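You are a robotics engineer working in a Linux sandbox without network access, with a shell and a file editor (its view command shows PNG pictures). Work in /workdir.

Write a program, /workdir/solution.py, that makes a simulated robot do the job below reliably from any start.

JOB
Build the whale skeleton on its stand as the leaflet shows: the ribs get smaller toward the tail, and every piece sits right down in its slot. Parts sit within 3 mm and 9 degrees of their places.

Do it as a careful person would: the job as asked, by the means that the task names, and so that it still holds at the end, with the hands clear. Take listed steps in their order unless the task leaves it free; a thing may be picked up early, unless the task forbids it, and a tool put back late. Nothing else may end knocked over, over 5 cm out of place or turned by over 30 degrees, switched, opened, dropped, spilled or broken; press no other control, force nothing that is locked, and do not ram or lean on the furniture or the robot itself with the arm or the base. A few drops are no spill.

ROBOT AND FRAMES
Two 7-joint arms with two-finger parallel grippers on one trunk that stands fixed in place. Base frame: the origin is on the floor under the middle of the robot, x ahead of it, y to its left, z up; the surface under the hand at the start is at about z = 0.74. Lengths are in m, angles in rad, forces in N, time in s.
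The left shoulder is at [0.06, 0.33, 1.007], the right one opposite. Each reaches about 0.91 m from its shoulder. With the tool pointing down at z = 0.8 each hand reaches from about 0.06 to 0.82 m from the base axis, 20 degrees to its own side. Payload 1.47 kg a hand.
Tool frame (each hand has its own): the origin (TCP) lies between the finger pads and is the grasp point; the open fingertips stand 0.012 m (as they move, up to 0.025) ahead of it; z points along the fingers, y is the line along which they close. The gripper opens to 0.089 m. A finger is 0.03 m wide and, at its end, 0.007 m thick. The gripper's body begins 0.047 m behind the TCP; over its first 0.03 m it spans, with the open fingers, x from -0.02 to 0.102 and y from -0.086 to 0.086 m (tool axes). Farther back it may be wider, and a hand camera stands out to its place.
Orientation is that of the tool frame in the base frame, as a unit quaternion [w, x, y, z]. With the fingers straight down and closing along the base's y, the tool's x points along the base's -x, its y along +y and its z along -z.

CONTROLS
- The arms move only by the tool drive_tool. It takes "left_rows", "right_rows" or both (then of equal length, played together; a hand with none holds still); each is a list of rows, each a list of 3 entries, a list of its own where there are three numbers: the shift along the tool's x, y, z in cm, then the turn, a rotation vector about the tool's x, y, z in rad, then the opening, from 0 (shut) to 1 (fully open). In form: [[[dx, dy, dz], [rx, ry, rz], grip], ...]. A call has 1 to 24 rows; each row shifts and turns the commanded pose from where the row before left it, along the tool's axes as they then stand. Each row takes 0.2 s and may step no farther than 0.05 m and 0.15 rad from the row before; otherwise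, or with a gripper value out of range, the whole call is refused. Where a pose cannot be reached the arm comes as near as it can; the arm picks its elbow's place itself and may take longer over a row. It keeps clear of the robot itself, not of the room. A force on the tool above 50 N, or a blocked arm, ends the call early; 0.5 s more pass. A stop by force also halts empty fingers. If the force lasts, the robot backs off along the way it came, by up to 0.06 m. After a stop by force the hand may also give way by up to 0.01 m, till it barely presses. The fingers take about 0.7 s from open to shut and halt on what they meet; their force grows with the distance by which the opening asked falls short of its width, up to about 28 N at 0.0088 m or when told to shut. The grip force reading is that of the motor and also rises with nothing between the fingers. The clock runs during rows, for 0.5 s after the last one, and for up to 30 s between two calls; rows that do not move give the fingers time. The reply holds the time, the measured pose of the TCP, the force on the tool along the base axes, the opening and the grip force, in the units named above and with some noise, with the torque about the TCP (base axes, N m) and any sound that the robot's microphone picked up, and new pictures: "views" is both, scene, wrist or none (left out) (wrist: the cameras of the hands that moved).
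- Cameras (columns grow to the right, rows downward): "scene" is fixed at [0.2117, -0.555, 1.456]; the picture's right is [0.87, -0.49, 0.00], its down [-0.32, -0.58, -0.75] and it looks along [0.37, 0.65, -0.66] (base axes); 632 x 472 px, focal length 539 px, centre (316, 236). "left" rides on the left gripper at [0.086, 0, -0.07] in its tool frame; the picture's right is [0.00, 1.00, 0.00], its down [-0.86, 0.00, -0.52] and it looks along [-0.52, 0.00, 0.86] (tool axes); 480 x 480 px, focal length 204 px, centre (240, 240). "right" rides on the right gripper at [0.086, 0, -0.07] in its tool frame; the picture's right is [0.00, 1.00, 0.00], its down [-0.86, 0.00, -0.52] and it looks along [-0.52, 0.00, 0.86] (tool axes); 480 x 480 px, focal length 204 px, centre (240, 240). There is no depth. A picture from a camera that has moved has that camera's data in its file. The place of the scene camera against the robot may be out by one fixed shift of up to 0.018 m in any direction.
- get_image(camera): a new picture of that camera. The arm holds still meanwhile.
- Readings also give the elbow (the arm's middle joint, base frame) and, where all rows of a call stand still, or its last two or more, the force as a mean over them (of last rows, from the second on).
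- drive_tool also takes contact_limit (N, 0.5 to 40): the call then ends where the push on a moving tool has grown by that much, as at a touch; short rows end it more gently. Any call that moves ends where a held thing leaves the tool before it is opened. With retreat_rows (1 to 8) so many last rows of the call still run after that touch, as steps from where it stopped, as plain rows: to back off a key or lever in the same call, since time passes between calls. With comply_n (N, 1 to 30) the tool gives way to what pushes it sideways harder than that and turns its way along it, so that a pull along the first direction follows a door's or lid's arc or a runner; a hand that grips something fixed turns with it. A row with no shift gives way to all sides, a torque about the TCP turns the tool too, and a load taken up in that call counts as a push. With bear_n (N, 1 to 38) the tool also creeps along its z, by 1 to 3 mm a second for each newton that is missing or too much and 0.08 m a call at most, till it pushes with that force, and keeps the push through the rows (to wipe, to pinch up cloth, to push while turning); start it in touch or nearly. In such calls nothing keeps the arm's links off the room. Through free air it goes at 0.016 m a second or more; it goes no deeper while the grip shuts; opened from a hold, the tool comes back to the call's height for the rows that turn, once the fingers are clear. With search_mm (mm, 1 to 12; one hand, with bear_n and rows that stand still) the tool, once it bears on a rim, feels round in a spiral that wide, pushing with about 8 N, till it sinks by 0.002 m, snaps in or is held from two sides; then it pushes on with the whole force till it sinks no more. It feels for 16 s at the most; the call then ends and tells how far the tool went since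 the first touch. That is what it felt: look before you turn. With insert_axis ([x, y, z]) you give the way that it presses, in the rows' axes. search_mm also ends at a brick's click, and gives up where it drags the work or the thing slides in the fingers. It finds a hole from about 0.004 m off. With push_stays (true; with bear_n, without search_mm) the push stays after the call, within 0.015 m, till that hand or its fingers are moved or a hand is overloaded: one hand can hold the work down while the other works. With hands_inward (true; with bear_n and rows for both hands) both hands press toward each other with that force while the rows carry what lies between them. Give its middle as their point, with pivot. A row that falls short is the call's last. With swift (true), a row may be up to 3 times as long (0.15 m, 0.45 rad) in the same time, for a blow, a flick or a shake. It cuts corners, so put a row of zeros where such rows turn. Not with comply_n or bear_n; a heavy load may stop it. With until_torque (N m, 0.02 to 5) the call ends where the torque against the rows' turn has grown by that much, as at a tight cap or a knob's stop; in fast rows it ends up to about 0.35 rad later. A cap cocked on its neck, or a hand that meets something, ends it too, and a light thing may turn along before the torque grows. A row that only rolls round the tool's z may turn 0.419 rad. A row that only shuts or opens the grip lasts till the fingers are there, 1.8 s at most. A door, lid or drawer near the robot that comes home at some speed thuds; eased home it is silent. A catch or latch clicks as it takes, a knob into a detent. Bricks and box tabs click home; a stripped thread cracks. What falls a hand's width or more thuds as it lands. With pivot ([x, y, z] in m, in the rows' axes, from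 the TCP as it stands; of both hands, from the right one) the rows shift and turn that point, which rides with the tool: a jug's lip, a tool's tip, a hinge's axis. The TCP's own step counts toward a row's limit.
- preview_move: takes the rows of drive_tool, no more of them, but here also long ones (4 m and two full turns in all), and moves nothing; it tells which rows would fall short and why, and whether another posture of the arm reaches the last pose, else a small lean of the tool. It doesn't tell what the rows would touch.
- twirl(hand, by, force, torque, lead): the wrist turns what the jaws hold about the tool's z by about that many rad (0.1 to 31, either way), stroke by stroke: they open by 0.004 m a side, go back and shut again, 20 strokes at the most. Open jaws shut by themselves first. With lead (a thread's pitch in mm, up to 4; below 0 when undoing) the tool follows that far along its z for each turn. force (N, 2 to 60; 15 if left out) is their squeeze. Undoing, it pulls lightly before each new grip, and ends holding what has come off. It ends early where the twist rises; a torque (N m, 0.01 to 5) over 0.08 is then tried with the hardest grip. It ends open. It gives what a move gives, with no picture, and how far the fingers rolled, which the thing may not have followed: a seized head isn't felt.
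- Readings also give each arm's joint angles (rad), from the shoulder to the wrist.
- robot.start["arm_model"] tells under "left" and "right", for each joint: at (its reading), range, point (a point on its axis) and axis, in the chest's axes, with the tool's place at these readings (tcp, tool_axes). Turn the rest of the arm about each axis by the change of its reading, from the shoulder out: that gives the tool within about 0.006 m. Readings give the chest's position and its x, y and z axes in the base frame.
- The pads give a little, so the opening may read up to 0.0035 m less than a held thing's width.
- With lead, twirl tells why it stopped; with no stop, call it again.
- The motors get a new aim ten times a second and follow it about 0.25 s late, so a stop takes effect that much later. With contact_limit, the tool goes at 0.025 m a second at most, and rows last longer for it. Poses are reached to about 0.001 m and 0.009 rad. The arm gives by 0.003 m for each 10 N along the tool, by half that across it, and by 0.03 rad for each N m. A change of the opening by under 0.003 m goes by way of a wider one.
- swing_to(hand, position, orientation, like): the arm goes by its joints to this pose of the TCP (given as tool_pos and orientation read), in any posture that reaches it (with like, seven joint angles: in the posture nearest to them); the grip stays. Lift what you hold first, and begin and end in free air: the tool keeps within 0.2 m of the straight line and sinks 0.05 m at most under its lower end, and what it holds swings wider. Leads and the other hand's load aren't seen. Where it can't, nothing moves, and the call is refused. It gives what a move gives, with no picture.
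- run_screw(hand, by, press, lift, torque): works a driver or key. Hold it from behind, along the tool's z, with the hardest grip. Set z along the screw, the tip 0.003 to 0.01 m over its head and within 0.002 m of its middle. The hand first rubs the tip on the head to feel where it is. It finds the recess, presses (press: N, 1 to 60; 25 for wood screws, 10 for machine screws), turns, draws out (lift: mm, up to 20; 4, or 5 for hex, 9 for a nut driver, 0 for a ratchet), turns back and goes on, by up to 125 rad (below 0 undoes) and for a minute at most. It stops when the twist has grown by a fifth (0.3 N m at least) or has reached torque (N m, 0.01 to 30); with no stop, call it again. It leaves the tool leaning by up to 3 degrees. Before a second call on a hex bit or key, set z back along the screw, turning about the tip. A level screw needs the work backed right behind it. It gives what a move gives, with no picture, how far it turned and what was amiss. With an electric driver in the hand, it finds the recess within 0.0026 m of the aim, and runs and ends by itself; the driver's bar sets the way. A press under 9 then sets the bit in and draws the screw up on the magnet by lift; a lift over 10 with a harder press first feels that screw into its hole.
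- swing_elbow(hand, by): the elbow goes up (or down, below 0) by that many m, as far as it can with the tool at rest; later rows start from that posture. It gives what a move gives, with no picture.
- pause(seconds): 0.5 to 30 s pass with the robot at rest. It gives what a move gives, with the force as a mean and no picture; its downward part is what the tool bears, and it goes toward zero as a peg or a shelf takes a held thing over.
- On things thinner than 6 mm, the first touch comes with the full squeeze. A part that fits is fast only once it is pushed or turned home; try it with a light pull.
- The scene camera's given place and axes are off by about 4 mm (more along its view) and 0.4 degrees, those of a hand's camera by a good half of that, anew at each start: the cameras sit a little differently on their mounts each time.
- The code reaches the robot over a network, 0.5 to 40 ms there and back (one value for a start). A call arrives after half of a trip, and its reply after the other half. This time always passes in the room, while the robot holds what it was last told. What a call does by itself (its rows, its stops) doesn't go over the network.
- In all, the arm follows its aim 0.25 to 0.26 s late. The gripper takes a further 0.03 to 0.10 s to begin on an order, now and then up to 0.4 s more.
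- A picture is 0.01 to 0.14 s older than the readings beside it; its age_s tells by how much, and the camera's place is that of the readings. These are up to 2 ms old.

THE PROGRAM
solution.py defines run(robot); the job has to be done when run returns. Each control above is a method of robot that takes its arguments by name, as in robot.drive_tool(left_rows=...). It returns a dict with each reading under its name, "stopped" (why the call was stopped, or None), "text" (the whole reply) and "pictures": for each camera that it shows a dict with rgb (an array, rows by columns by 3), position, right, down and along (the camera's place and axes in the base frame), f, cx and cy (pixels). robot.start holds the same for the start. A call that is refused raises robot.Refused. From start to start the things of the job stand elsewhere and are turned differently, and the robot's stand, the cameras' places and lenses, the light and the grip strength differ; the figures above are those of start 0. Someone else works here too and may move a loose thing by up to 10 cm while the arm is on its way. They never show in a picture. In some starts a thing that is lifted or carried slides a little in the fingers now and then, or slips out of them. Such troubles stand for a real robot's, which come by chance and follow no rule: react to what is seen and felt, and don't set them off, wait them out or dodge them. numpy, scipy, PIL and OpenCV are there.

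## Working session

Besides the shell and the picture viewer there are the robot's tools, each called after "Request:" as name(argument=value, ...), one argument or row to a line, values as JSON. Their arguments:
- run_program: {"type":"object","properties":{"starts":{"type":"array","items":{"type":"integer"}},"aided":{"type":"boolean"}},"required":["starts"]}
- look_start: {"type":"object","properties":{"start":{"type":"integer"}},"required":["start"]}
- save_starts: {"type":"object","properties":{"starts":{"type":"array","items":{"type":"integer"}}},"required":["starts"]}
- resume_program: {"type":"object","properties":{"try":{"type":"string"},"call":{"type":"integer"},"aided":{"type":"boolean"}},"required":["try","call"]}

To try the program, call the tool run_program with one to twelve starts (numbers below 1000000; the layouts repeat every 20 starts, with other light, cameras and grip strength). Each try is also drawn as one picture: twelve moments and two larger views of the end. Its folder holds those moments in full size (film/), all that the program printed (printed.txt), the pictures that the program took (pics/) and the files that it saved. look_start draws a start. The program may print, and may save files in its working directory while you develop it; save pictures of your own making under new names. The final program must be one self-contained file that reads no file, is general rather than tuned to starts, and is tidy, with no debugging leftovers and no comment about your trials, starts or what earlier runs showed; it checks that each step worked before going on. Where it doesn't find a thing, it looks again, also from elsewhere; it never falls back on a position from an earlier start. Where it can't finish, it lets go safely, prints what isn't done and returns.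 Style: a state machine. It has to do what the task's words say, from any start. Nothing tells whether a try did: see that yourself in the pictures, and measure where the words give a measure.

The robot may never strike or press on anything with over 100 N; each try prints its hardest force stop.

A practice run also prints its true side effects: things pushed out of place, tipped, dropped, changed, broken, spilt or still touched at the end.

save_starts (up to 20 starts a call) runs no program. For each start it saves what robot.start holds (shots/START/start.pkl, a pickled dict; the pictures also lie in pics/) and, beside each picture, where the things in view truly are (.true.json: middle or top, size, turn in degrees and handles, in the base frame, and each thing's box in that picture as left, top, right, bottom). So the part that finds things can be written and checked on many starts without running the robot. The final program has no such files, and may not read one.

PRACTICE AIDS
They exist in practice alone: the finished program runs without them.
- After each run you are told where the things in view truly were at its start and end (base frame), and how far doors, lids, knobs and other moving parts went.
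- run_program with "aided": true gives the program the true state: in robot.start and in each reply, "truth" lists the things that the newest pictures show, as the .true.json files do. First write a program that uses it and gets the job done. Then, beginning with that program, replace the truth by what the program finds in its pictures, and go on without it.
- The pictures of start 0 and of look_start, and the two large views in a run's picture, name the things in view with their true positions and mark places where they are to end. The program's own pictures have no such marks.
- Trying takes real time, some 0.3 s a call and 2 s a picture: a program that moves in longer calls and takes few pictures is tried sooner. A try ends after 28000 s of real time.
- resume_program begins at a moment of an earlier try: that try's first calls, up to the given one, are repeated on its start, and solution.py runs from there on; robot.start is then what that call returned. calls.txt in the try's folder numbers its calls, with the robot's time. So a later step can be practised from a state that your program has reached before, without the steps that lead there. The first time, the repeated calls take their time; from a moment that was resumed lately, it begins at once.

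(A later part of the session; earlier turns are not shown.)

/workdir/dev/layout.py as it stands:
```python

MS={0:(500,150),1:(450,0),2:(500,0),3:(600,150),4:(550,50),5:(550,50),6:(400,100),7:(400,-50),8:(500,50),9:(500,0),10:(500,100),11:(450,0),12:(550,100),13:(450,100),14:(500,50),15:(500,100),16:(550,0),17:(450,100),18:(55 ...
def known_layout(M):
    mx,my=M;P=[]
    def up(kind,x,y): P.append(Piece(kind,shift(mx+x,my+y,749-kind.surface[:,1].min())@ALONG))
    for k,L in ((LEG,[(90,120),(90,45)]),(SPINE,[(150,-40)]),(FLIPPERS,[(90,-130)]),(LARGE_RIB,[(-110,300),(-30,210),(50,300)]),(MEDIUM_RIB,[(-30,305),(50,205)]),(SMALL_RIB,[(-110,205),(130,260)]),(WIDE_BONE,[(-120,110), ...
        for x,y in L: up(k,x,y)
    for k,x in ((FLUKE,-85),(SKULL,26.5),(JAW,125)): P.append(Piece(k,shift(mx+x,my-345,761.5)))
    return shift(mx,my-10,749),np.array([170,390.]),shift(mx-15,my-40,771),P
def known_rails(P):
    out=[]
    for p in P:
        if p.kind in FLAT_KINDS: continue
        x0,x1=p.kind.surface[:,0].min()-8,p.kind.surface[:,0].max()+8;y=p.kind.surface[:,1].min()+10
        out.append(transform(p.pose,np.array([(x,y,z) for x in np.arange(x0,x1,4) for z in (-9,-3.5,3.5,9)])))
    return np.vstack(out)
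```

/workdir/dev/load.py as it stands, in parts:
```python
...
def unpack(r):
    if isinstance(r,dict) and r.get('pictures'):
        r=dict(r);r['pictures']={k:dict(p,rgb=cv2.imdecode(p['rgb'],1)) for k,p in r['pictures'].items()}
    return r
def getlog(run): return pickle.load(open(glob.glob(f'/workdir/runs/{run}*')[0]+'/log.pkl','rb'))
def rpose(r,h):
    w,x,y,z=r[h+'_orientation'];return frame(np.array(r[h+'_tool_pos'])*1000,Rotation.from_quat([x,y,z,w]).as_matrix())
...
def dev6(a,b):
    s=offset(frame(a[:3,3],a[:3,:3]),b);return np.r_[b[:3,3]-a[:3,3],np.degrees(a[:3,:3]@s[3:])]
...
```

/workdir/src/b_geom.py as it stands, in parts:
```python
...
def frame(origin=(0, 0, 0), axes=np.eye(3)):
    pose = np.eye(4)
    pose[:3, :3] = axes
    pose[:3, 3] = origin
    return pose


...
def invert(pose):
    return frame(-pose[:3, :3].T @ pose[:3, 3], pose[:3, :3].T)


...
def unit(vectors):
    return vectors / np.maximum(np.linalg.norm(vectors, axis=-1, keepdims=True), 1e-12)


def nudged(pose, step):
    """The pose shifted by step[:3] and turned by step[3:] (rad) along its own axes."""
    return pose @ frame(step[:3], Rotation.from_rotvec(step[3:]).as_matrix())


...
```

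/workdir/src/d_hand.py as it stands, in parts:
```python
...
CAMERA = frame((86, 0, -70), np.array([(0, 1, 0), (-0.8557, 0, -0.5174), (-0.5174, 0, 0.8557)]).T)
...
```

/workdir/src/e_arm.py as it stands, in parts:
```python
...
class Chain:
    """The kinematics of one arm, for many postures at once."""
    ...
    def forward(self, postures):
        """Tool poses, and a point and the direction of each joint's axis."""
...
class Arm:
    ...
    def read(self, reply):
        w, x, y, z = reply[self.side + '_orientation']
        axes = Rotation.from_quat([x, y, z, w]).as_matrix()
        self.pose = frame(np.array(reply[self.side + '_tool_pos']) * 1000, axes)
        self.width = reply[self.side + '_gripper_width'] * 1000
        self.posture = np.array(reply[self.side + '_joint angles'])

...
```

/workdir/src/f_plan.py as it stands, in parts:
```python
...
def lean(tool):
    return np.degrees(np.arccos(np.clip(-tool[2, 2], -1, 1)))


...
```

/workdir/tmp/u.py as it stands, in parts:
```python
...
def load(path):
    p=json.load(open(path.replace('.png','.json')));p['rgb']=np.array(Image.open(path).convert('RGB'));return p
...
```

```bash
cd /workdir; cat > tmp/x3.py <<'E'
exec(open('/workdir/dev/load.py').read())
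rowsout=[]
for s in (0,1,2,5,6,8):
    log,_=getlog(f'014_start{s}');cmd={};prev={};cnt={}
    for i,(n,kw,r,_t) in enumerate(log[1:],1):
        if n=='get_image' or isinstance(r,str): continue
        side=kw.get('hand') or [k for k in kw if 'rows' in k][0][:-5]
        P=rpose(r,side)
        if n=='swing_to':
            w,x,y,z=kw['orientation'];cmd[side]=frame(np.array(kw['position'])*1000,Rotation.from_quat([x,y,z,w]).as_matrix());mv=np.zeros(3);cnt[side]=0;prev[side]=None
        elif r['stopped'] or 'bear_n' in kw or 'out of reach' in r['text']: cmd[side]=None
        elif cmd.get(side) is not None:
            a=cmd[side]
            for row in kw[side+'_rows']: cmd[side]=nudged(cmd[side],np.r_[np.array(row[0])*10,row[1]])
            mv=(cmd[side]-a)[:3,3];cnt[side]+=1
        if cmd.get(side) is None: continue
        e=dev6(cmd[side],P)
        rowsout.append(dict(s=s,i=i,n=n,side=side,e=e,prev=prev[side],mv=mv,cnt=cnt[side],P=P,cmd=cmd[side],q=np.array(r[side+'_joint angles']),kw=kw,F=r[side+'_force']));prev[side]=e
pickle.dump(rowsout,open('tmp/errs.pkl','wb'))
E_=np.array([r['e'] for r in rowsout]);print(len(E_))
for c in range(0,14):
    e=np.array([r['e'] for r in rowsout if r['cnt']==c]);
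    if len(e): print(c,len(e),'mean',e.mean(0),'sd',e.std(0),'p95',np.percentile(np.abs(e),95,axis=0))
pr=[r for r in rowsout if r['prev'] is not None and r['cnt']>=2 and np.abs(r['e'][:3]).max()<3 and np.abs(r['prev'][:3]).max()<3]
for lo,hi in ((0,0.01),(0.01,3),(3,15),(15,60),(60,1000)):
    a=[r for r in pr if lo<=np.linalg.norm(r['mv'])<hi]
    A=np.array([r['e'] for r in a]);B=np.array([r['prev'] for r in a]);M=np.array([unit(r['mv']) for r in a])
    print(lo,hi,len(a),'corr',np.array([np.corrcoef(A[:,k],B[:,k])[0,1] for k in range(6)]),'along move',(A[:,:3]*M).sum(1).mean().round(2),'sd',A.std(0))
for r in rowsout:
    if r['s']==0 and 216<=r['i']<=241 or r['s']==6 and 178<=r['i']<=203: print(r['s'],r['i'],r['n'][:5],r['cnt'],'mv',r['mv'],'e',r['e'],'q',np.degrees(r['q']).round(1))
E
python3 tmp/x3.py
```

```text
2413
0 561 mean [ 0.03  0.01  0.04 -0.   -0.01  0.04] sd [0.34 0.36 0.3  0.13 0.14 0.14] p95 [0.62 0.69 0.58 0.25 0.25 0.27]
1 537 mean [-0.05  0.01  0.04  0.    0.01 -0.  ] sd [0.59 0.61 0.65 0.12 0.13 0.13] p95 [1.23 1.25 1.33 0.23 0.24 0.24]
2 454 mean [-0.05  0.01  0.09  0.   -0.02 -0.01] sd [0.7  0.69 0.7  0.12 0.13 0.13] p95 [1.37 1.49 1.3  0.24 0.25 0.25]
3 119 mean [-0.09  0.05  0.04 -0.02 -0.    0.  ] sd [0.65 0.65 0.69 0.14 0.12 0.14] p95 [1.38 1.34 1.5  0.26 0.23 0.29]
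4 69 mean [-0.01 -0.   -0.07 -0.01  0.05  0.05] sd [0.73 0.67 0.66 0.13 0.13 0.15] p95 [1.7  1.31 1.2  0.26 0.24 0.29]
5 69 mean [ 0.03  0.1   0.13 -0.02  0.04  0.05] sd [0.47 0.45 0.5  0.13 0.14 0.14] p95 [0.76 0.79 0.9  0.24 0.25 0.28]
6 69 mean [ 0.06 -0.08  0.26 -0.03  0.03  0.03] sd [0.51 0.59 0.47 0.11 0.13 0.14] p95 [0.94 1.34 1.1  0.23 0.24 0.27]
7 69 mean [ 0.03 -0.04  0.29  0.02  0.01  0.02] sd [0.6  0.77 0.97 0.1  0.13 0.13] p95 [1.14 1.72 1.91 0.2  0.25 0.25]
8 69 mean [-0.12 -0.08  0.36 -0.    0.01  0.01] sd [0.76 0.71 0.86 0.13 0.11 0.14] p95 [1.64 1.18 1.66 0.23 0.2  0.28]
9 47 mean [ 0.07 -0.08  0.17 -0.03 -0.01  0.02] sd [0.71 0.87 1.28 0.14 0.13 0.14] p95 [1.42 1.67 1.43 0.29 0.27 0.25]
10 43 mean [ 0.14 -0.05 -0.06 -0.03 -0.    0.04] sd [0.64 0.55 0.58 0.14 0.14 0.16] p95 [1.1  0.99 1.1  0.3  0.27 0.27]
11 41 mean [ 0.19 -0.04  0.17 -0.01 -0.03  0.04] sd [0.72 0.63 0.8  0.14 0.17 0.14] p95 [1.1  1.14 1.1  0.25 0.36 0.29]
12 38 mean [ 0.08 -0.02  0.04 -0.02  0.01  0.02] sd [0.64 0.45 0.52 0.13 0.14 0.17] p95 [1.11 0.87 0.96 0.23 0.28 0.29]
13 33 mean [ 0.03 -0.06  0.17 -0.03 -0.    0.03] sd [0.6  0.48 0.68 0.12 0.14 0.15] p95 [1.12 0.82 1.31 0.22 0.31 0.29]
0 0.01 120 corr [0.93 0.95 0.98 0.73 0.8  0.72] along move -0.0 sd [0.61 0.51 0.61 0.12 0.13 0.15]
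0.01 3 104 corr [0.82 0.64 0.76 0.17 0.29 0.19] along move -0.58 sd [0.72 0.53 0.68 0.15 0.16 0.16]
3 15 270 corr [0.5  0.45 0.51 0.88 0.9  0.85] along move 0.11 sd [0.52 0.49 0.59 0.13 0.13 0.15]
15 60 554 corr [0.32 0.35 0.42 0.78 0.7  0.8 ] along move 0.15 sd [0.69 0.65 0.7  0.12 0.12 0.14]
60 1000 253 corr [0.23 0.11 0.2  0.4  0.29 0.48] along move 0.08 sd [0.79 0.88 0.81 0.13 0.13 0.15]
0 216 swing 0 mv [0. 0. 0.] e [-0.33 -0.67 -0.35  0.1   0.11 -0.04] q [ 23.4  18.1  -1.1  95.2   0.2  66.9 -67.7]
0 217 drive 1 mv [  0.     0.   -91.72] e [ 0.37 -0.17 -0.23  0.1   0.11 -0.04] q [ 22.8  23.5  -0.5 102.9   0.1  53.7 -67.6]
0 219 drive 2 mv [ 70.     0.05 -24.86] e [ 0.67  1.47 -0.36  0.18  0.19 -0.04] q [ 20.1  37.7  -0.4  84.6   0.2  57.8 -70.3]
0 221 drive 3 mv [  0.53  -0.52 -18.08] e [-0.06  1.19 -0.58 -0.01 -0.03  0.01] q [ 20.1  39.2  -0.3  85.2   0.1  55.8 -70.1]
0 222 drive 4 mv [ 0.04 -0.89  0.43] e [ 0.3   0.88  0.38 -0.02 -0.05  0.02] q [ 20.2  39.3  -0.3  84.9   0.1  56.  -70. ]
0 223 drive 5 mv [ -0.17   0.14 -32.  ] e [ 0.46  0.63 -0.42 -0.02 -0.05  0.02] q [ 20.   42.2  -0.1  85.8  -0.1  52.3 -69.9]
0 224 drive 6 mv [0. 0. 0.] e [ 0.36  0.33 -0.32 -0.02 -0.05  0.02] q [ 20.1  42.1  -0.1  85.8  -0.1  52.3 -69.9]
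0 225 drive 7 mv [ 0.01 -0.56 20.12] e [-0.45  0.29 -0.14 -0.01 -0.05  0.02] q [ 20.1  40.3   0.1  85.4  -0.2  54.6 -69.7]
0 227 drive 8 mv [-164.77   -0.13  101.58] e [-1.68  0.62 -0.62 -0.05  0.14  0.13] q [ 23.1   4.6   3.9 120.6  -0.5  55.1 -62.6]
0 229 drive 9 mv [-0.37 -0.17 -7.09] e [-1.41 -0.4  -0.03 -0.01  0.06  0.07] q [ 23.1   5.1   4.  121.1  -0.6  54.1 -62.5]
0 230 drive 10 mv [ 1.    0.96 -0.36] e [-0.61  0.14  0.23 -0.01  0.12  0.12] q [ 23.    5.3   3.9 120.9  -0.6  54.1 -62.7]
0 231 drive 11 mv [0. 0. 0.] e [-0.61  0.04  0.33 -0.01  0.12  0.12] q [ 23.    5.3   3.9 120.9  -0.6  54.1 -62.7]
0 232 drive 12 mv [ 0.01  0.   -9.  ] e [ 0.38 -0.16 -0.17 -0.01  0.12  0.12] q [ 23.    6.3   3.9 121.4  -0.7  52.6 -62.6]
0 233 drive 13 mv [ 0.  0. -3.] e [ 0.38 -0.26 -0.37 -0.01  0.12  0.12] q [ 23.    6.5   3.9 121.7  -0.7  52.1 -62.6]
6 178 drive 20 mv [-0.05 -0.09 27.11] e [-0.64  0.28 -2.    0.23  0.03  0.23] q [ 19.2 -18.9  10.3 133.3   2.9  65.4 -62.1]
6 179 swing 0 mv [0. 0. 0.] e [-0.39  0.11 -0.1  -0.3  -0.11  0.01] q [  3.5 -34.6   0.  145.1   0.2  69.2   3.3]
6 180 drive 1 mv [ -0.     0.   -83.33] e [ 0.31 -0.29 -0.07 -0.18 -0.11 -0.11] q [  3.5 -28.9   0.2 155.4   0.2  53.3   3.2]
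6 182 drive 2 mv [  0.11  -0.34 -18.04] e [ 0.41 -0.05 -0.33 -0.07  0.09 -0.33] q [  3.5 -26.4   0.4 156.9   0.1  49.7   3.4]
6 183 drive 3 mv [-0.31  0.04  0.25] e [ 0.72 -0.09 -0.57 -0.13  0.16  0.11] q [  3.4 -26.5   0.4 156.9   0.1  49.7   3.9]
6 184 drive 4 mv [-0.31  0.04  0.25] e [ 1.02 -0.12 -0.82 -0.18  0.23  0.26] q [  3.4 -26.5   0.4 156.9   0.1  49.7   3.9]
6 185 drive 5 mv [  0.06   0.17 -32.  ] e [-0.14  0.41 -0.52 -0.18  0.34  0.26] q [  3.3 -22.2   0.4 159.7   0.1  42.7   3.8]
6 186 drive 6 mv [0. 0. 0.] e [ 0.06  0.41 -0.32  0.05  0.12 -0.08] q [  3.3 -22.3   0.6 159.8  -0.2  42.5   3.9]
6 187 drive 7 mv [-0.53 -0.04 20.17] e [ 0.19 -0.75  0.21  0.05  0.14 -0.08] q [  3.4 -25.4   0.7 158.2  -0.1  47.3   4. ]
6 189 drive 8 mv [  23.3  -204.24  104.93] e [-0.51 -0.51 -0.02 -0.14  0.08 -0.08] q [ -7.8 -19.2  38.3 130.5  13.5  65.4 113. ]
6 190 drive 9 mv [  0.08   0.06 -33.33] e [-0.59 -0.27 -1.19 -0.14  0.08 -0.08] q [ -7.9 -16.9  39.8 134.5  13.   59.2 113.7]
6 192 drive 10 mv [ 0.14  0.15 -6.99] e [-0.13 -0.72 -1.1  -0.26  0.17 -0.22] q [ -7.9 -16.2  40.2 135.2  12.8  58.  113.9]
6 193 drive 11 mv [0.7  0.56 0.71] e [-0.73 -0.68 -0.41  0.19 -0.05  0.08] q [ -8.1 -16.4  40.4 135.   12.3  58.2 114.7]
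6 194 drive 12 mv [ 0.63  0.11 -0.35] e [-0.06  0.11 -0.16 -0.07  0.04  0.26] q [ -8.2 -16.1  40.1 134.9  12.7  58.1 114.2]
6 195 drive 13 mv [0. 0. 0.] e [-0.06  0.11 -0.16 -0.07  0.04  0.26] q [ -8.2 -16.1  40.1 135.   12.7  58.1 114.2]
6 196 drive 14 mv [ 0.   -0.01 -9.  ] e [-0.36  0.22 -0.36 -0.07  0.04  0.26] q [ -8.2 -15.4  40.5 136.   12.5  56.5 114.4]
6 197 drive 15 mv [ 0.   -0.01 -5.  ] e [-0.16 -0.37 -0.66 -0.07  0.04  0.26] q [ -8.3 -14.8  40.8 136.4  12.2  55.5 114.7]
6 198 drive 16 mv [ 0.   -0.01 -9.  ] e [-0.06 -0.86 -0.76 -0.07  0.04  0.26] q [ -8.4 -13.8  41.3 137.3  11.8  53.7 115.2]
6 199 drive 17 mv [ 0.   -0.01 -3.5 ] e [ 0.04  0.15 -0.56 -0.07  0.04  0.26] q [ -8.5 -13.5  41.4 137.6  11.7  53.1 115.2]
6 200 drive 18 mv [0. 0. 0.] e [ 0.04  0.15 -0.36 -0.07  0.04  0.26] q [ -8.5 -13.5  41.3 137.6  11.7  53.1 115.2]
6 201 drive 19 mv [-0.    0.04 28.  ] e [-0.36  0.8  -0.56 -0.07  0.04  0.26] q [ -7.9 -16.4  39.8 135.   12.8  58.4 114. ]
6 202 drive 20 mv [-0.    0.03 22.  ] e [-0.25  1.27 -0.06 -0.07  0.04  0.26] q [ -7.7 -18.1  38.6 132.5  13.2  62.5 113.4]
```

```bash
cd /workdir; cat > tmp/x4.py <<'E'
exec(open('/workdir/dev/load.py').read())
R=pickle.load(open('tmp/errs.pkl','rb'))
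R=[r for r in R if np.abs(r['e'][:3]).max()<3]
def peaks(x,lo,hi,n=3):
    f=np.linspace(1/hi,1/lo,40000);a=np.abs(np.exp(2j*np.pi*f[:,None]*x[None,::2]).mean(1));out=[]
    for _ in range(n):
        k=a.argmax();out.append((round(1/f[k],5),round(a[k],2)));a[max(0,k-400):k+400]=0
    return out
Q=np.degrees(np.array([r['q'] for r in R]))
for j in range(7): print('joint',j,peaks(Q[:,j],0.07,1.0))
# error vs commanded fractional part
for name,fn in (('euler xyz',lambda P:Rotation.from_matrix(P[:3,:3]).as_euler('xyz',degrees=True)),('rotvec',lambda P:np.degrees(Rotation.from_matrix(P[:3,:3]).as_rotvec())),('pos',lambda P:P[:3,3])):
    A=np.array([fn(r['P']) for r in R if lean(r['P'])>5 or name=='pos'])
    for j in range(3): print(name,j,len(A),peaks(A[:,j],0.25,3.0))
# orientation error in the tool frame for pure-down poses
for r in R[:4000:60]: print(r['s'],r['i'],r['n'][:5],r['side'][0],'cmd',Rotation.from_matrix(r['cmd'][:3,:3]).as_euler('xyz',degrees=True),'meas',Rotation.from_matrix(r['P'][:3,:3]).as_euler('xyz',degrees=True),'e',r['e'][:3])
E
python3 tmp/x4.py
```

```text
joint 0 [(np.float64(0.13417), np.float64(0.54)), (np.float64(0.1), np.float64(0.54)), (np.float64(0.0797), np.float64(0.15))]
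joint 1 [(np.float64(0.13416), np.float64(0.56)), (np.float64(0.10001), np.float64(0.56)), (np.float64(0.07971), np.float64(0.14))]
joint 2 [(np.float64(0.1), np.float64(0.55)), (np.float64(0.13416), np.float64(0.55)), (np.float64(0.09855), np.float64(0.14))]
joint 3 [(np.float64(0.1), np.float64(0.53)), (np.float64(0.13417), np.float64(0.53)), (np.float64(0.0797), np.float64(0.16))]
joint 4 [(np.float64(0.1342), np.float64(0.53)), (np.float64(0.09999), np.float64(0.53)), (np.float64(0.13744), np.float64(0.33))]
joint 5 [(np.float64(0.1), np.float64(0.56)), (np.float64(0.13417), np.float64(0.56)), (np.float64(0.20381), np.float64(0.15))]
joint 6 [(np.float64(0.1), np.float64(0.54)), (np.float64(0.13417), np.float64(0.53)), (np.float64(0.20383), np.float64(0.15))]
euler xyz 0 489 [(np.float64(2.9244), np.float64(0.96)), (np.float64(2.62593), np.float64(0.95)), (np.float64(2.38222), np.float64(0.95))]
euler xyz 1 489 [(np.float64(2.48647), np.float64(0.9)), (np.float64(1.90438), np.float64(0.85)), (np.float64(2.85775), np.float64(0.83))]
euler xyz 2 489 [(np.float64(3.0), np.float64(0.89)), (np.float64(2.49957), np.float64(0.87)), (np.float64(2.14265), np.float64(0.86))]
rotvec 0 489 [(np.float64(2.37496), np.float64(0.65)), (np.float64(2.66506), np.float64(0.63)), (np.float64(1.73977), np.float64(0.58))]
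rotvec 1 489 [(np.float64(1.30033), np.float64(0.66)), (np.float64(1.68443), np.float64(0.64)), (np.float64(2.07145), np.float64(0.59))]
rotvec 2 489 [(np.float64(2.90958), np.float64(0.69)), (np.float64(1.39834), np.float64(0.53)), (np.float64(2.62909), np.float64(0.46))]
pos 0 2403 [(np.float64(2.93621), np.float64(0.15)), (np.float64(2.50129), np.float64(0.15)), (np.float64(1.85012), np.float64(0.12))]
pos 1 2403 [(np.float64(2.97059), np.float64(0.12)), (np.float64(1.91777), np.float64(0.11)), (np.float64(2.50072), np.float64(0.09))]
pos 2 2403 [(np.float64(1.77892), np.float64(0.1)), (np.float64(1.30954), np.float64(0.1)), (np.float64(2.45403), np.float64(0.1))]
0 1 swing r cmd [180.   0.   0.] meas [-179.77   -0.11   -0.23] e [-0.5  0.  -0.4]
0 111 swing l cmd [180.   0.  45.] meas [-179.96    0.11   44.92] e [ 0.43 -0.07  0.2 ]
0 217 drive l cmd [-179.89    0.07  -89.95] meas [180.     0.16 -90.  ] e [ 0.37 -0.17 -0.23]
0 333 drive l cmd [-180.      0.   -178.71] meas [ 179.88   -0.11 -178.74] e [0.32 0.31 0.36]
0 456 swing l cmd [ 180.   15. -150.] meas [ 179.92   14.89 -150.2 ] e [-0.12 -0.04 -0.09]
0 561 drive l cmd [-180.    0.  -75.] meas [-179.95   -0.25  -75.05] e [-0.03  0.03 -0.12]
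0 649 drive l cmd [-179.93    0.27   -0.12] meas [-179.89    0.34   -0.23] e [-0.3   0.75  0.27]
0 735 swing l cmd [-179.78    0.95    0.43] meas [-179.77    0.92    0.46] e [ 0.05  0.53 -0.06]
0 813 drive l cmd [-179.63   15.11    0.65] meas [-179.67   15.06    0.74] e [-0.26 -0.21  0.44]
0 896 drive l cmd [179.79   1.5   -0.04] meas [180.     1.38  -0.34] e [0.48 0.51 0.88]
0 969 drive l cmd [-180.    0.  -90.] meas [-179.92   -0.08  -89.68] e [0.43 0.08 0.67]
1 89 drive l cmd [ 180.   15. -150.] meas [-179.79   15.05 -150.16] e [-0.22 -0.14 -0.02]
1 181 drive l cmd [-179.86    0.71  -90.21] meas [-179.84    0.81  -90.32] e [ 0.08 -1.04  0.01]
1 254 swing l cmd [-179.72    0.14   -0.01] meas [-179.77    0.     -0.23] e [ 0.2  -0.11 -0.38]
1 334 drive l cmd [-180.    0.  -75.] meas [179.93   0.09 -75.21] e [-0.67 -0.23 -0.76]
1 408 drive l cmd [ 180.   15. -150.] meas [ 179.85   15.02 -150.1 ] e [ 0.35  0.35 -0.34]
1 490 drive l cmd [180.   0. -45.] meas [180.     0.   -45.13] e [-1.75  1.76 -1.26]
1 570 drive r cmd [180.   0.  45.] meas [-179.96    0.11   44.77] e [0.36 0.77 0.01]
1 650 drive r cmd [180.   0. 165.] meas [179.87   0.1  165.07] e [ 0.82  0.24 -0.79]
1 732 drive r cmd [180.   0.  30.] meas [179.95   0.25  29.66] e [-0.39  0.28  0.23]
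2 11 swing r cmd [180.   0.   0.] meas [179.89  -0.11   0.11] e [ 0.1  -0.    0.34]
2 106 drive l cmd [-179.93    0.03   -0.13] meas [-179.89    0.11   -0.23] e [ 0.29 -1.02 -0.97]
2 195 drive l cmd [179.96   0.39  90.24] meas [-179.92    0.41   90.  ] e [ 0.52 -0.23 -0.18]
2 279 drive l cmd [179.95   0.64  89.96] meas [179.92   0.57  89.92] e [ 0.38  0.24 -1.23]
2 363 drive l cmd [180.   0. 135.] meas [179.96   0.11 134.97] e [-0.23 -1.01  0.59]
5 70 drive l cmd [179.87  -0.15 -90.09] meas [-180.    0.  -90.] e [ 0.8  -0.29  0.63]
5 167 drive l cmd [-179.74    0.01  -89.93] meas [-179.6     0.24  -90.16] e [ 0.08  0.07 -1.06]
5 241 drive l cmd [180.   0.  60.] meas [179.79  -0.14  59.9 ] e [0.4  0.13 0.54]
5 315 drive l cmd [180.   0. -15.] meas [179.89  -0.02 -15.17] e [0.64 0.72 1.41]
5 389 drive l cmd [-180.    0.  -90.] meas [-179.84    0.    -90.  ] e [-0.92  0.09  0.05]
5 463 drive l cmd [ 180.   15. -150.] meas [ 179.9    14.78 -150.09] e [-0.55 -0.32  0.87]
6 30 drive r cmd [180.  15.   0.] meas [-179.88   14.93    0.02] e [0.79 0.9  1.56]
6 129 drive l cmd [-179.87   -0.42   90.1 ] meas [-179.92   -0.24   90.16] e [0.19 0.55 0.6 ]
6 211 drive l cmd [179.76   0.33 179.99] meas [ 179.66    0.34 -179.89] e [ 0.48 -0.11 -0.21]
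8 2 swing l cmd [180.   0.  90.] meas [179.92   0.08  90.16] e [ 0.3 -0.3  0.2]
8 98 drive l cmd [179.84  -0.06 179.68] meas [179.77   0.23 179.77] e [-0.09 -0.02 -0.55]
8 188 drive l cmd [179.36  -0.04  -0.16] meas [179.54  -0.23  -0.23] e [ 0.3   0.38 -0.01]
8 263 swing l cmd [-180.    0.  -75.] meas [179.84   0.02 -74.89] e [ 0.06 -0.01 -0.06]
8 338 drive l cmd [ 180.   15. -150.] meas [ 179.93   14.89 -150.09] e [ 0.8  -0.    0.64]
8 412 drive l cmd [180.  15. 165.] meas [-179.89   14.97  164.95] e [-0.09 -0.53  1.79]
8 491 swing l cmd [180.   0.   0.] meas [-179.89   -0.11    0.11] e [-0.07  0.22  0.65]
```

```bash
cd /workdir; cat > tmp/x5.py <<'E'
exec(open('/workdir/dev/load.py').read())
R=pickle.load(open('tmp/errs.pkl','rb'))
g=collections.defaultdict(list)
for r in R:
    if r['n']=='swing_to' and r['s'] in (0,1): g[r['s'],r['side'],tuple(np.round(r['cmd'][:3,:3],4).ravel()+0)].append(r)
for k,v in g.items():
    if len(v)>3:
        print(k[0],k[1],Rotation.from_matrix(v[0]['cmd'][:3,:3]).as_euler('xyz',degrees=True))
        for r in v[:7]: print('    ',r['i'],r['cmd'][:3,3],r['e'],np.degrees(r['q']).round(1))
log,_=getlog('014_start6')
for i in range(188,204):
    if log[i][0]=='get_image':
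        p=log[i][2]['pictures']['left'];A=np.array([p[k] for k in('right','down','along')]).T;print(i,p['position'],p['right'],p['down'],p['along'],log[i-1][2]['left_orientation'],log[i-1][2]['left_tool_pos'])
E
python3 tmp/x5.py | head -90
```

```text
0 left [180.   0.  90.]
     2 [ 400.  120. 1120.] [ 0.1  0.3 -0.1  0.   0.   0. ] [ 30.3 -14.4   1.2 106.8   0.3  87.6 121.4]
     44 [485.49 118.82 932.01] [ 0.51  0.38 -0.31  0.16  0.    0.  ] [ 22.1   3.2   4.4 119.2  -0.4  57.7 116.6]
     466 [492.86 155.83 981.03] [-0.06  0.47  0.37  0.    0.16  0.16] [ 29.   -1.1  -7.1 115.8  -0.2  65.4 112.1]
     566 [471.   153.68 979.92] [-0.1   0.52 -0.42  0.08 -0.08  0.16] [ 29.5  -4.8  -6.1 120.2  -0.7  64.5 113.9]
     686 [505.71 355.61 956.41] [-0.01  0.09  0.39  0.08 -0.24 -0.08] [ -5.7  -3.9   2.4 123.1   0.   60.6  86.6]
     732 [470.18 153.67 976.7 ] [-0.18  0.23  0.2  -0.08 -0.08  0.16] [ 28.6  -4.9  -5.2 120.8  -0.4  63.9 113.8]
     794 [493.39 351.66 945.84] [ 0.21 -0.06  0.66  0.08 -0.08  0.16] [ -3.7  -5.4   0.8 126.5   0.   58.8  87.3]
0 left [180.   0.   0.]
     4 [ 350.  530. 1060.] [-0.3   0.4  -0.3  -0.11 -0.11 -0.23] [-33.1 -24.7  -1.3 125.5  -0.5  79.1 -34.5]
     38 [469.51 114.84 932.01] [ 0.39  0.16  0.19  0.23  0.11 -0.11] [ 21.9   0.9   5.9 121.8  -0.2  57.4  27.8]
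     463 [529.53 128.32 981.03] [ 0.17  0.38 -0.13  0.    0.34  0.23] [ 28.4   7.6  -5.5 105.5   0.9  67.2  22.7]
     538 [528.13 120.3  980.43] [-0.03  0.   -0.03 -0.23  0.23  0.11] [ 26.8   7.8  -2.9 105.3   0.7  67.   23.7]
     682 [518.51 371.1  956.41] [ 0.19  0.2   0.09 -0.11  0.    0.11] [ -5.1  -1.   -0.1 119.9   0.2  61.1  -5.2]
     698 [505.82 368.22 956.41] [-0.22 -0.42 -0.01 -0.11  0.    0.23] [ -3.4  -3.5  -1.5 122.7   0.   60.8  -4.6]
     790 [559.95 378.48 945.84] [-0.05  0.72 -0.14  0.23 -0.11  0.23] [ -6.    7.2   0.5 111.9  -0.3  60.7  -5.2]
0 left [-180.    0.  -90.]
     34 [485.53 110.82 932.01] [ 0.37  0.98 -0.41  0.24 -0.08  0.24] [ 20.6   3.8   6.7 118.5  -0.8  57.7 -62. ]
     485 [496.41  67.38 980.82] [ 0.29  0.62 -0.42  0.   -0.    0.16] [ 31.2   7.   -0.2 106.3   0.   66.6 -58.9]
     510 [476.21  66.78 980.62] [ 0.39  0.22  0.18  0.08 -0.08  0.32] [ 36.5   3.9  -4.3 110.1   0.1  66.  -57.5]
     595 [493.18  66.68 978.71] [0.22 0.02 0.49 0.08 0.08 0.08] [ 36.    6.8  -5.  106.8   0.7  66.6 -59.2]
     873 [421.37 458.21 945.84] [ 0.33  0.39  0.36 -0.08 -0.08  0.08] [ -19.4  -15.1   -0.2  136.2    0.    58.8 -109.5]
     968 [407.57 456.22 945.84] [-0.07  0.08  0.46 -0.08 -0.08  0.32] [ -18.   -17.9   -1.9  138.7   -0.5   59.1 -109.3]
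0 left [ 180.   15. -150.]
     105 [452.24 224.04 960.81] [ 0.06  0.26 -0.31 -0.16  0.19  0.17] [  20.9  -18.3   -0.8  139.8  -15.1   50.  -120.7]
     152 [449.59  74.83 965.54] [-0.09 -0.33  0.16  0.03  0.02 -0.07] [  43.3   -4.4   -4.2  124.2  -17.3   56.  -101.7]
     185 [449.64  74.9  965.54] [ 0.16  0.    0.36  0.16 -0.08  0.08] [  40.    -4.3   -0.8  124.1  -17.3   56.  -101.6]
     213 [449.81  75.35 965.57] [ 0.69 -0.15  0.23  0.04  0.03 -0.18] [  40.7   -4.3   -1.7  124.1  -17.1   55.9 -102.2]
     248 [449.49  74.75 970.61] [-0.59 -0.15  0.09  0.28 -0.03 -0.05] [  40.1   -4.6   -0.9  123.6  -17.    56.9 -102. ]
     264 [449.51  75.84 969.73] [ 0.19  0.16  0.07 -0.08 -0.01 -0.09] [  41.    -4.8   -2.1  124.   -16.9   56.3 -102.4]
     280 [449.43  75.97 969.74] [-0.13 -0.07 -0.04 -0.19 -0.17  0.14] [  43.    -4.9   -3.9  124.1  -17.3   56.4 -101.6]
0 left [-180.    0.  105.]
     115 [476.99 221.86 948.4 ] [ 0.31  0.24 -0.   -0.05 -0.25 -0.05] [ 14.9  -6.3  -0.4 127.1   0.   58.9 119.5]
     610 [535.   497.04 956.41] [-0.2   0.16  0.99  0.18 -0.14  0.21] [-17.3   6.7  -2.2 110.5   0.2  62.5  85.6]
     847 [360.71 492.53 945.84] [-0.11 -0.33  0.06  0.32  0.04 -0.05] [-28.3 -23.8   0.1 143.7  -0.3  60.1  76.9]
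     940 [411.85 494.43 945.84] [-0.25 -0.33 -0.44  0.14  0.18  0.11] [-26.  -14.2   1.1 135.4   0.1  58.8  80.1]
0 left [-180.    0.  -75.]
     125 [492.23 124.69 948.4 ] [ 0.47  0.01 -0.    0.14  0.18  0.11] [ 28.3   3.   -2.9 116.5   0.1  60.7 -49.6]
     460 [502.8   70.88 981.03] [0.3  0.32 0.07 0.16 0.02 0.11] [ 29.6   7.8   0.8 105.1  -0.3  67.1 -44.4]
     535 [494.41  67.6  980.43] [ 0.19 -0.2   0.07  0.02 -0.16  0.21] [ 36.2   6.6  -5.2 106.8   0.5  66.5 -44. ]
     560 [519.13  76.57 979.92] [ 0.17  0.23 -0.12 -0.16 -0.02  0.11] [ 28.5   9.9   0.4 102.7   0.1  67.3 -46. ]
     622 [564.71 403.58 956.41] [ 0.19 -0.08  0.09  0.07  0.09 -0.05] [ -5.5   8.3  -2.9 108.6   0.4  63.2 -83.6]
     694 [496.17 365.19 956.41] [-0.07 -0.09 -0.11 -0.07 -0.09 -0.05] [ -0.5  -5.3  -4.  124.7  -0.3  60.6 -79.4]
     802 [492.06 362.1  945.84] [-0.16 -0.3   0.06  0.11 -0.23  0.21] [  0.7  -5.7  -4.7 126.9  -0.6  58.6 -78.6]
0 left [180.   0. -15.]
     129 [530.5  155.59 948.4 ] [ 0.5   0.61 -0.3   0.04  0.34 -0.06] [ 26.5   7.4  -6.5 111.2   1.   61.7   4.6]
     145 [486.65 119.43 948.4 ] [ 0.05  0.07 -0.4   0.13  0.1   0.18] [ 24.4   2.3   2.  117.4  -0.2  60.4  11.6]
     488 [535.17 118.04 980.82] [ 0.23 -0.64  0.08  0.01  0.11 -0.06] [ 23.5   9.3   0.6 103.3  -0.1  67.5   9. ]
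     513 [527.81 102.   980.62] [ 0.59 -0.1   0.38 -0.24 -0.08  0.07] [ 28.4   9.1  -2.6 103.6   0.6  67.1  10.7]
     598 [530.73 118.61 978.71] [ 0.37  0.59 -0.01 -0.07  0.36  0.07] [ 26.8   8.6  -3.  104.5   0.7  67.1   8.7]
     626 [597.75 439.81 956.41] [ 0.25 -0.11  0.09 -0.08  0.24 -0.06] [ -9.4  15.8  -2.5  98.6   0.8  65.9 -27.1]
     642 [513.39 454.45 956.41] [ 0.01 -0.05 -0.21  0.1  -0.13  0.3 ] [-15.1   0.7  -0.2 118.1  -0.1  61.1 -30. ]
0 left [180.   0.  75.]
     133 [494.71 114.19 948.4 ] [-0.31 -0.19  0.5  -0.02 -0.16 -0.11] [ 32.7   3.8  -6.4 115.6   0.4  60.4 101.1]
     491 [504.47 152.56 980.82] [-0.07  0.44 -0.42  0.02  0.16  0.05] [ 24.9   1.2  -3.2 113.3   0.1  65.6  96.7]
     541 [475.1  156.78 980.43] [-0.1   0.22  0.27 -0.09 -0.07 -0.11] [ 26.5  -4.4  -3.8 119.6  -0.2  64.6  97.7]
     601 [498.57 152.16 978.71] [0.13 0.54 0.19 0.09 0.07 0.21] [ 27.9   0.3  -5.9 114.6   0.   65.2  97.2]
     630 [516.01 446.14 956.41] [-0.41  0.16  0.39 -0.04 -0.32 -0.11] [-10.5   0.6  -3.8 118.1   0.1  61.   60.5]
     865 [420.39 447.72 945.84] [ 0.11  0.28 -0.04  0.14 -0.18  0.05] [-19.6 -16.1   1.4 137.2   0.3  58.7  56.7]
     960 [417.6  443.86 945.84] [ 0.1  -0.26  0.66  0.34  0.12  0.05] [-17.4 -16.8  -0.1 137.7  -0.4  59.1  57.9]
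0 left [ 180.    0. -105.]
     141 [491.89 127.49 948.4 ] [ 0.11 -0.39  0.1  -0.02 -0.16  0.21] [ 23.6   2.4   1.6 117.3  -0.1  60.1 -79.6]
     638 [521.7  457.06 956.41] [ 0.6   0.44  0.39 -0.09 -0.07 -0.11] [ -16.9    2.5    1.5  115.8    0.1   61.7 -120.6]
     676 [434.2  321.54 956.41] [ 0.1   0.36 -0.01 -0.09 -0.07  0.21] [   2.2  -17.7   -0.9  136.8   -0.3   60.8 -103.3]
     784 [482.74 319.15 945.84] [ 0.16 -0.25  0.16  0.07 -0.09 -0.11] [   3.1   -7.5   -1.5  128.8   -0.3   58.6 -103.4]
0 left [180.  15. 135.]
     149 [433.51 124.76 965.54] [0.19 0.44 0.16 0.27 0.1  0.11] [ 24.2 -17.7   2.6 139.7   7.5  44.2 157.2]
     182 [433.55 124.82 965.54] [ 0.55 -0.02  0.46 -0.01 -0.04 -0.06] [ 25.2 -17.8   1.7 139.8   7.5  43.9 157. ]
     210 [433.73 125.28 965.57] [ 0.07 -0.08  0.03  0.03 -0.19  0.07] [ 26.1 -17.9   0.8 140.    6.8  43.7 157.6]
     244 [433.41 124.68 970.61] [-0.21  0.22  0.19  0.05 -0.19 -0.04] [ 24.7 -18.4   2.2 139.5   7.4  44.7 157.2]
     260 [433.43 125.77 969.73] [ 0.37  0.33  0.57 -0.18 -0.1   0.04] [ 25.2 -18.3   1.4 139.6   7.4  44.5 157. ]
     276 [433.35 125.9  969.74] [ 0.05  0.2   0.46 -0.19 -0.09  0.14] [ 26.5 -18.4   0.3 139.7   6.8  44.5 157.6]
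     292 [433.71 125.81 969.75] [ 0.59  0.29 -0.35 -0.27 -0.08 -0.12] [ 26.2 -18.2   0.5 139.6   7.2  44.4 157. ]
0 left [180.   0. 165.]
     614 [501.96 460.81 956.41] [ 0.14  0.19 -0.21  0.1  -0.13  0.07] [-13.7  -1.   -2.8 120.   -0.1  60.9 148.7]
     634 [524.31 448.76 956.41] [-0.11 -0.06 -0.21  0.13  0.1   0.07] [ -8.8   2.5  -5.5 115.8   0.1  61.7 150.7]
     672 [418.43 327.4  956.41] [-0.33 -0.3   0.19  0.11 -0.01  0.05] [ -1.  -20.9   1.5 139.6   0.4  61.4 165.2]
     690 [515.39 333.25 956.41] [ 0.31  0.35  0.19  0.23 -0.03  0.18] [ -5.9  -2.    5.5 121.    0.   61.  164.7]
     780 [461.34 320.9  945.84] [ 0.06 -0.8   0.26  0.23 -0.03  0.18] [  1.4 -11.6   0.1 132.9  -0.2  58.7 166.8]
     851 [339.07 446.44 945.84] [-0.07 -0.14  0.36  0.1  -0.13  0.05] [-24.  -32.7   1.3 150.2   0.7  62.4 141.7]
     869 [435.79 439.88 945.84] [ 0.31 -0.28 -0.44 -0.    0.   -0.06] [-17.6 -13.5   1.3 134.8   0.3  58.6 148.5]
1 right [180.   0.   0.]
     1 [ 350. -530. 1060.] [-0.5   0.1  -0.1   0.11 -0.   -0.23] [-33.1 -24.8  -1.3 125.6  -0.4  79.2 -33.9]
     11 [418.09 -40.18 932.05] [-0.09  0.48  0.05  0.   -0.11 -0.23] [ 37.    0.5   2.1 122.4  -0.1  57.1  39.3]
     32 [ 350. -530. 1060.] [ 1.    0.8  -0.3   0.   -0.11  0.11] [-33.2 -24.7  -1.  125.6  -0.4  79.  -34.1]
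     154 [ 350. -530. 1060.] [-0.2   0.1  -0.2   0.11 -0.   -0.34] [-32.8 -24.7  -1.5 125.5  -0.6  79.2 -33.7]
     539 [ 350. -530. 1060.] [-1.2  -0.5  -0.1  -0.11  0.    0.23] [-33.3 -24.8  -1.1 125.6  -0.6  79.2 -34.4]
     615 [ 350. -530. 1060.] [-1.2  -1.   -0.4   0.    0.11  0.23] [-33.3 -24.7  -1.2 125.6  -0.5  79.2 -34.4]
     681 [ 350. -530. 1060.] [ 0.9   0.9  -0.1   0.11  0.23 -0.  ] [-33.2 -24.5  -1.  125.4  -0.4  79.3 -34. ]
1 left [180.   0.  90.]
```

```bash
cd /workdir; cat > tmp/x6.py <<'E'
exec(open('/workdir/dev/load.py').read())
np.set_printoptions(precision=3)
R=pickle.load(open('tmp/errs.pkl','rb'))
log,_=getlog('014_start6');start=unpack(log[0][2]);ch=Chain(start,'left')
D={r['i']:r for r in R if r['s']==6}
for i in list(range(150,204)):
    if log[i][0]=='get_image':
        p=log[i][2]['pictures']['left'];A=np.array([p[k] for k in('right','down','along')]).T
        T=frame(np.array(p['position'])*1000,A)@invert(CAMERA)
        if i-1 in D: print(i,'   pic: err',dev6(D[i-1]['cmd'],frame(T[:3,3],Rotation.from_matrix(T[:3,:3]).as_matrix())),p['right'])
    elif i in D and D[i]['side']=='left':
        r=D[i];q=np.radians(np.round(np.degrees(r['q']),1));F=ch.forward(q[None])[0][0]
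        rot=np.degrees(np.sum([x[1] for x in r['kw'].get('left_rows',[[0,[0,0,0]]])],0))
        print(i,r['n'][:5],'mv',r['mv'].round(1),'rot',rot.round(2),'e',r['e'].round(2),'FK-cmd',dev6(r['cmd'],F).round(2))
E
python3 tmp/x6.py
```

```text
150    pic: err [-1.788  0.363  1.744 -0.049 -0.235 -0.021] [-0.5    0.866 -0.003]
151 drive mv [-0.  -0.   5.3] rot [0. 0. 0.] e [-0.32 -0.16  0.34 -0.01  0.13  0.04] FK-cmd [-0.64 -0.01  0.94  0.    0.1  -0.03]
152 swing mv [0. 0. 0.] rot [0. 0. 0.] e [-0.03  0.61 -0.02 -0.3   0.02  0.27] FK-cmd [-0.61  0.53 -0.29 -0.3   0.1   0.31]
153 drive mv [ -0.   -0.  -67.5] rot [0. 0. 0.] e [-0.53 -0.59  0.61 -0.18  0.02  0.16] FK-cmd [-1.08 -0.33  0.33 -0.25  0.11  0.13]
154    pic: err [-2.687 -0.19   1.339 -0.15   0.021  0.058] [ 0.002 -1.     0.001]
155 drive mv [ -0.2  -0.  -18. ] rot [-0.01 -0.14  0.11] e [-1.33  0.13  0.34 -0.17 -0.01  0.26] FK-cmd [-1.38  0.97  0.6  -0.21 -0.13  0.34]
156 drive mv [ 1.  -0.1 -0.3] rot [ 0.13 -0.01  0.2 ] e [-0.33  0.23  0.69 -0.31 -0.13 -0.11] FK-cmd [-1.15  0.63  0.69 -0.35 -0.04  0.04]
157 drive mv [-0.5 -0.1 -0.3] rot [ 0.13 -0.09 -0.23] e [-0.13  0.33 -0.18  0.02  0.01  0.11] FK-cmd [-0.66  0.83 -0.2  -0.03  0.05  0.1 ]
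158 drive mv [ -0.1   0.2 -32. ] rot [0. 0. 0.] e [-0.47  0.35 -0.08  0.02  0.01  0.11] FK-cmd [-1.15  1.09  0.28 -0.03  0.05  0.16]
159 drive mv [0. 0. 0.] rot [0. 0. 0.] e [-0.47  0.35 -0.08  0.02  0.01  0.11] FK-cmd [-1.15  1.09  0.28 -0.03  0.05  0.16]
160 drive mv [ 0.  -0.1 19.3] rot [-0.   -0.11  0.  ] e [ 0.53  0.44  0.38  0.02 -0.1   0.11] FK-cmd [ 0.1   1.48  0.58 -0.04 -0.05  0.18]
161    pic: err [-1.89   0.93   1.337 -0.001 -0.112  0.064] [ 0.001 -1.    -0.006]
162 drive mv [ -55.8 -260.7  119.1] rot [ 0.3   0.17 90.08] e [ 0.2  -0.86 -0.84 -0.18  0.08  0.16] FK-cmd [ 0.14  0.05 -1.1  -0.18  0.08  0.25]
163 drive mv [ -0.1   0.2 -50. ] rot [0. 0. 0.] e [-0.71 -0.59 -0.54 -0.18  0.08  0.16] FK-cmd [-0.47 -0.21 -0.02 -0.22 -0.03  0.22]
164    pic: err [-2.262 -0.097  0.517 -0.187 -0.007  0.114] [-1.    -0.001 -0.003]
165 drive mv [-0.7  0.3 -7. ] rot [ 0.08  0.02 -0.09] e [-0.56 -1.   -0.02 -0.17  0.16  0.07] FK-cmd [-0.69 -1.07  0.32 -0.21  0.05 -0.03]
166 drive mv [-0.1  1.1  1.3] rot [0.2  0.07 0.08] e [-0.92 -0.38 -0.3  -0.09  0.36  0.15] FK-cmd [-0.54  0.05  0.08 -0.14  0.25  0.25]
167 drive mv [0. 0. 0.] rot [0. 0. 0.] e [-0.92 -0.48 -0.3  -0.09  0.36  0.15] FK-cmd [-0.54  0.05  0.08 -0.14  0.25  0.25]
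168 drive mv [ 0.  0. -9.] rot [0. 0. 0.] e [-0.24  0.19 -1.1  -0.09  0.36  0.15] FK-cmd [ 0.05  0.39 -0.14 -0.16  0.24  0.13]
169    pic: err [-1.991  0.77   0.249 -0.107  0.291  0.155] [-1.    -0.002 -0.003]
170 drive mv [ 0.  0. -5.] rot [0. 0. 0.] e [ 0.05  0.17 -0.9  -0.09  0.36  0.15] FK-cmd [ 0.02 -0.11 -0.55 -0.19  0.25  0.15]
171 drive mv [ 0.  0. -9.] rot [0. 0. 0.] e [-0.46 -0.06 -0.6  -0.09  0.36  0.15] FK-cmd [-0.72  0.21 -0.33 -0.12  0.33  0.13]
172    pic: err [-2.269  1.019  0.369 -0.102  0.274  0.135] [-1.    -0.001 -0.003]
173 drive mv [ 0.   0.  -3.5] rot [0. 0. 0.] e [-0.37  0.13 -0.9  -0.09  0.36  0.15] FK-cmd [-0.89  0.43 -0.58 -0.15  0.34  0.15]
174 drive mv [0. 0. 0.] rot [0. 0. 0.] e [-0.27  0.03 -0.8   0.23  0.03  0.23] FK-cmd [-0.33  0.5  -0.62  0.31  0.1   0.18]
175 drive mv [-0.  -0.1 28. ] rot [0. 0. 0.] e [ 0.18  0.82 -0.2   0.23  0.03  0.23] FK-cmd [-0.11  0.69  0.22  0.26  0.04  0.17]
176 drive mv [-0.  -0.1 22. ] rot [0. 0. 0.] e [-0.48  1.19 -1.4   0.23  0.03  0.23] FK-cmd [-0.65  1.77 -1.37  0.31  0.13  0.24]
177    pic: err [-2.51   1.803 -0.68   0.333  0.049  0.135] [-1.    -0.001 -0.007]
178 drive mv [-0.  -0.1 27.1] rot [0. 0. 0.] e [-0.64  0.28 -2.    0.23  0.03  0.23] FK-cmd [-1.03  0.55 -2.2   0.29  0.16  0.25]
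179 swing mv [0. 0. 0.] rot [0. 0. 0.] e [-0.39  0.11 -0.1  -0.3  -0.11  0.01] FK-cmd [-0.79  0.8   0.12 -0.27 -0.16  0.13]
180 drive mv [ -0.    0.  -83.3] rot [0. 0. 0.] e [ 0.31 -0.29 -0.07 -0.18 -0.11 -0.11] FK-cmd [-0.29  0.19  0.13 -0.14 -0.07 -0.1 ]
181    pic: err [-2.017  0.126  0.903 -0.12  -0.171 -0.153] [-0.007 -1.     0.001]
182 drive mv [  0.1  -0.3 -18. ] rot [ 0.12 -0.14 -0.11] e [ 0.41 -0.05 -0.33 -0.07  0.09 -0.33] FK-cmd [-0.41  0.06 -0.53 -0.07  0.18 -0.25]
183 drive mv [-0.3  0.   0.2] rot [ 0.05  0.07 -0.25] e [ 0.72 -0.09 -0.57 -0.13  0.16  0.11] FK-cmd [ 0.15  0.54 -0.25 -0.13  0.14  0.11]
184 drive mv [-0.3  0.   0.2] rot [0.05 0.07 0.27] e [ 1.02 -0.12 -0.82 -0.18  0.23  0.26] FK-cmd [ 0.45  0.5  -0.5  -0.18  0.21  0.37]
185 drive mv [  0.1   0.2 -32. ] rot [0. 0. 0.] e [-0.14  0.41 -0.52 -0.18  0.34  0.26] FK-cmd [-0.89  0.95 -0.35 -0.2   0.31  0.37]
186 drive mv [0. 0. 0.] rot [0. 0. 0.] e [ 0.06  0.41 -0.32  0.05  0.12 -0.08] FK-cmd [-0.54  0.75 -0.19  0.07  0.1   0.06]
187 drive mv [-0.5 -0.  20.2] rot [-0.    0.02 -0.  ] e [ 0.19 -0.75  0.21  0.05  0.14 -0.08] FK-cmd [-0.72 -0.17  0.    0.09  0.22  0.07]
188    pic: err [-2.328 -0.401  1.02   0.136  0.072 -0.067] [-0.004 -1.    -0.007]
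189 drive mv [  23.3 -204.2  104.9] rot [ -0.17  -0.55 -89.9 ] e [-0.51 -0.51 -0.02 -0.14  0.08 -0.08] FK-cmd [-0.45  0.15 -0.12 -0.16  0.08  0.05]
190 drive mv [  0.1   0.1 -33.3] rot [0. 0. 0.] e [-0.59 -0.27 -1.19 -0.14  0.08 -0.08] FK-cmd [-0.17  0.14 -0.75 -0.13 -0.03  0.02]
191    pic: err [-2.681 -0.229 -0.43  -0.035 -0.039 -0.115] [ 1.    -0.006 -0.002]
192 drive mv [ 0.1  0.1 -7. ] rot [-0.09  0.13 -0.14] e [-0.13 -0.72 -1.1  -0.26  0.17 -0.22] FK-cmd [-0.99 -0.67 -1.14 -0.22  0.19 -0.27]
193 drive mv [0.7 0.6 0.7] rot [-0.02  0.11 -0.18] e [-0.73 -0.68 -0.41  0.19 -0.05  0.08] FK-cmd [-0.64 -0.26  0.02  0.11 -0.13  0.06]
194 drive mv [ 0.6  0.1 -0.3] rot [ 0.16 -0.31  0.18] e [-0.06  0.11 -0.16 -0.07  0.04  0.26] FK-cmd [ 0.28 -0.01  0.08 -0.1  -0.04  0.32]
195 drive mv [0. 0. 0.] rot [-0. -0.  0.] e [-0.06  0.11 -0.16 -0.07  0.04  0.26] FK-cmd [-0.2   0.42 -0.62 -0.05  0.04  0.34]
196 drive mv [ 0. -0. -9.] rot [ 0. -0.  0.] e [-0.36  0.22 -0.36 -0.07  0.04  0.26] FK-cmd [-0.97  0.36 -0.51 -0.04  0.07  0.23]
197 drive mv [ 0. -0. -5.] rot [ 0. -0.  0.] e [-0.16 -0.37 -0.66 -0.07  0.04  0.26] FK-cmd [-0.29  0.05 -0.35 -0.03 -0.    0.25]
198 drive mv [ 0. -0. -9.] rot [ 0. -0.  0.] e [-0.06 -0.86 -0.76 -0.07  0.04  0.26] FK-cmd [-0.44 -0.37 -0.79 -0.04 -0.01  0.29]
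199 drive mv [ 0.  -0.  -3.5] rot [ 0. -0.  0.] e [ 0.04  0.15 -0.56 -0.07  0.04  0.26] FK-cmd [-0.03  0.13 -0.16 -0.09 -0.04  0.29]
200 drive mv [0. 0. 0.] rot [ 0. -0.  0.] e [ 0.04  0.15 -0.36 -0.07  0.04  0.26] FK-cmd [ 0.35  0.65 -0.05 -0.11 -0.04  0.38]
201 drive mv [-0.  0. 28.] rot [ 0. -0.  0.] e [-0.36  0.8  -0.56 -0.07  0.04  0.26] FK-cmd [-1.17  0.55 -0.6  -0.05  0.04  0.18]
202 drive mv [-0.  0. 22.] rot [-0. -0.  0.] e [-0.25  1.27 -0.06 -0.07  0.04  0.26] FK-cmd [-0.94  1.12 -0.12 -0.08  0.08  0.22]
203    pic: err [-2.11   1.36   0.958 -0.003 -0.063  0.239] [ 1.     0.002 -0.003]
```

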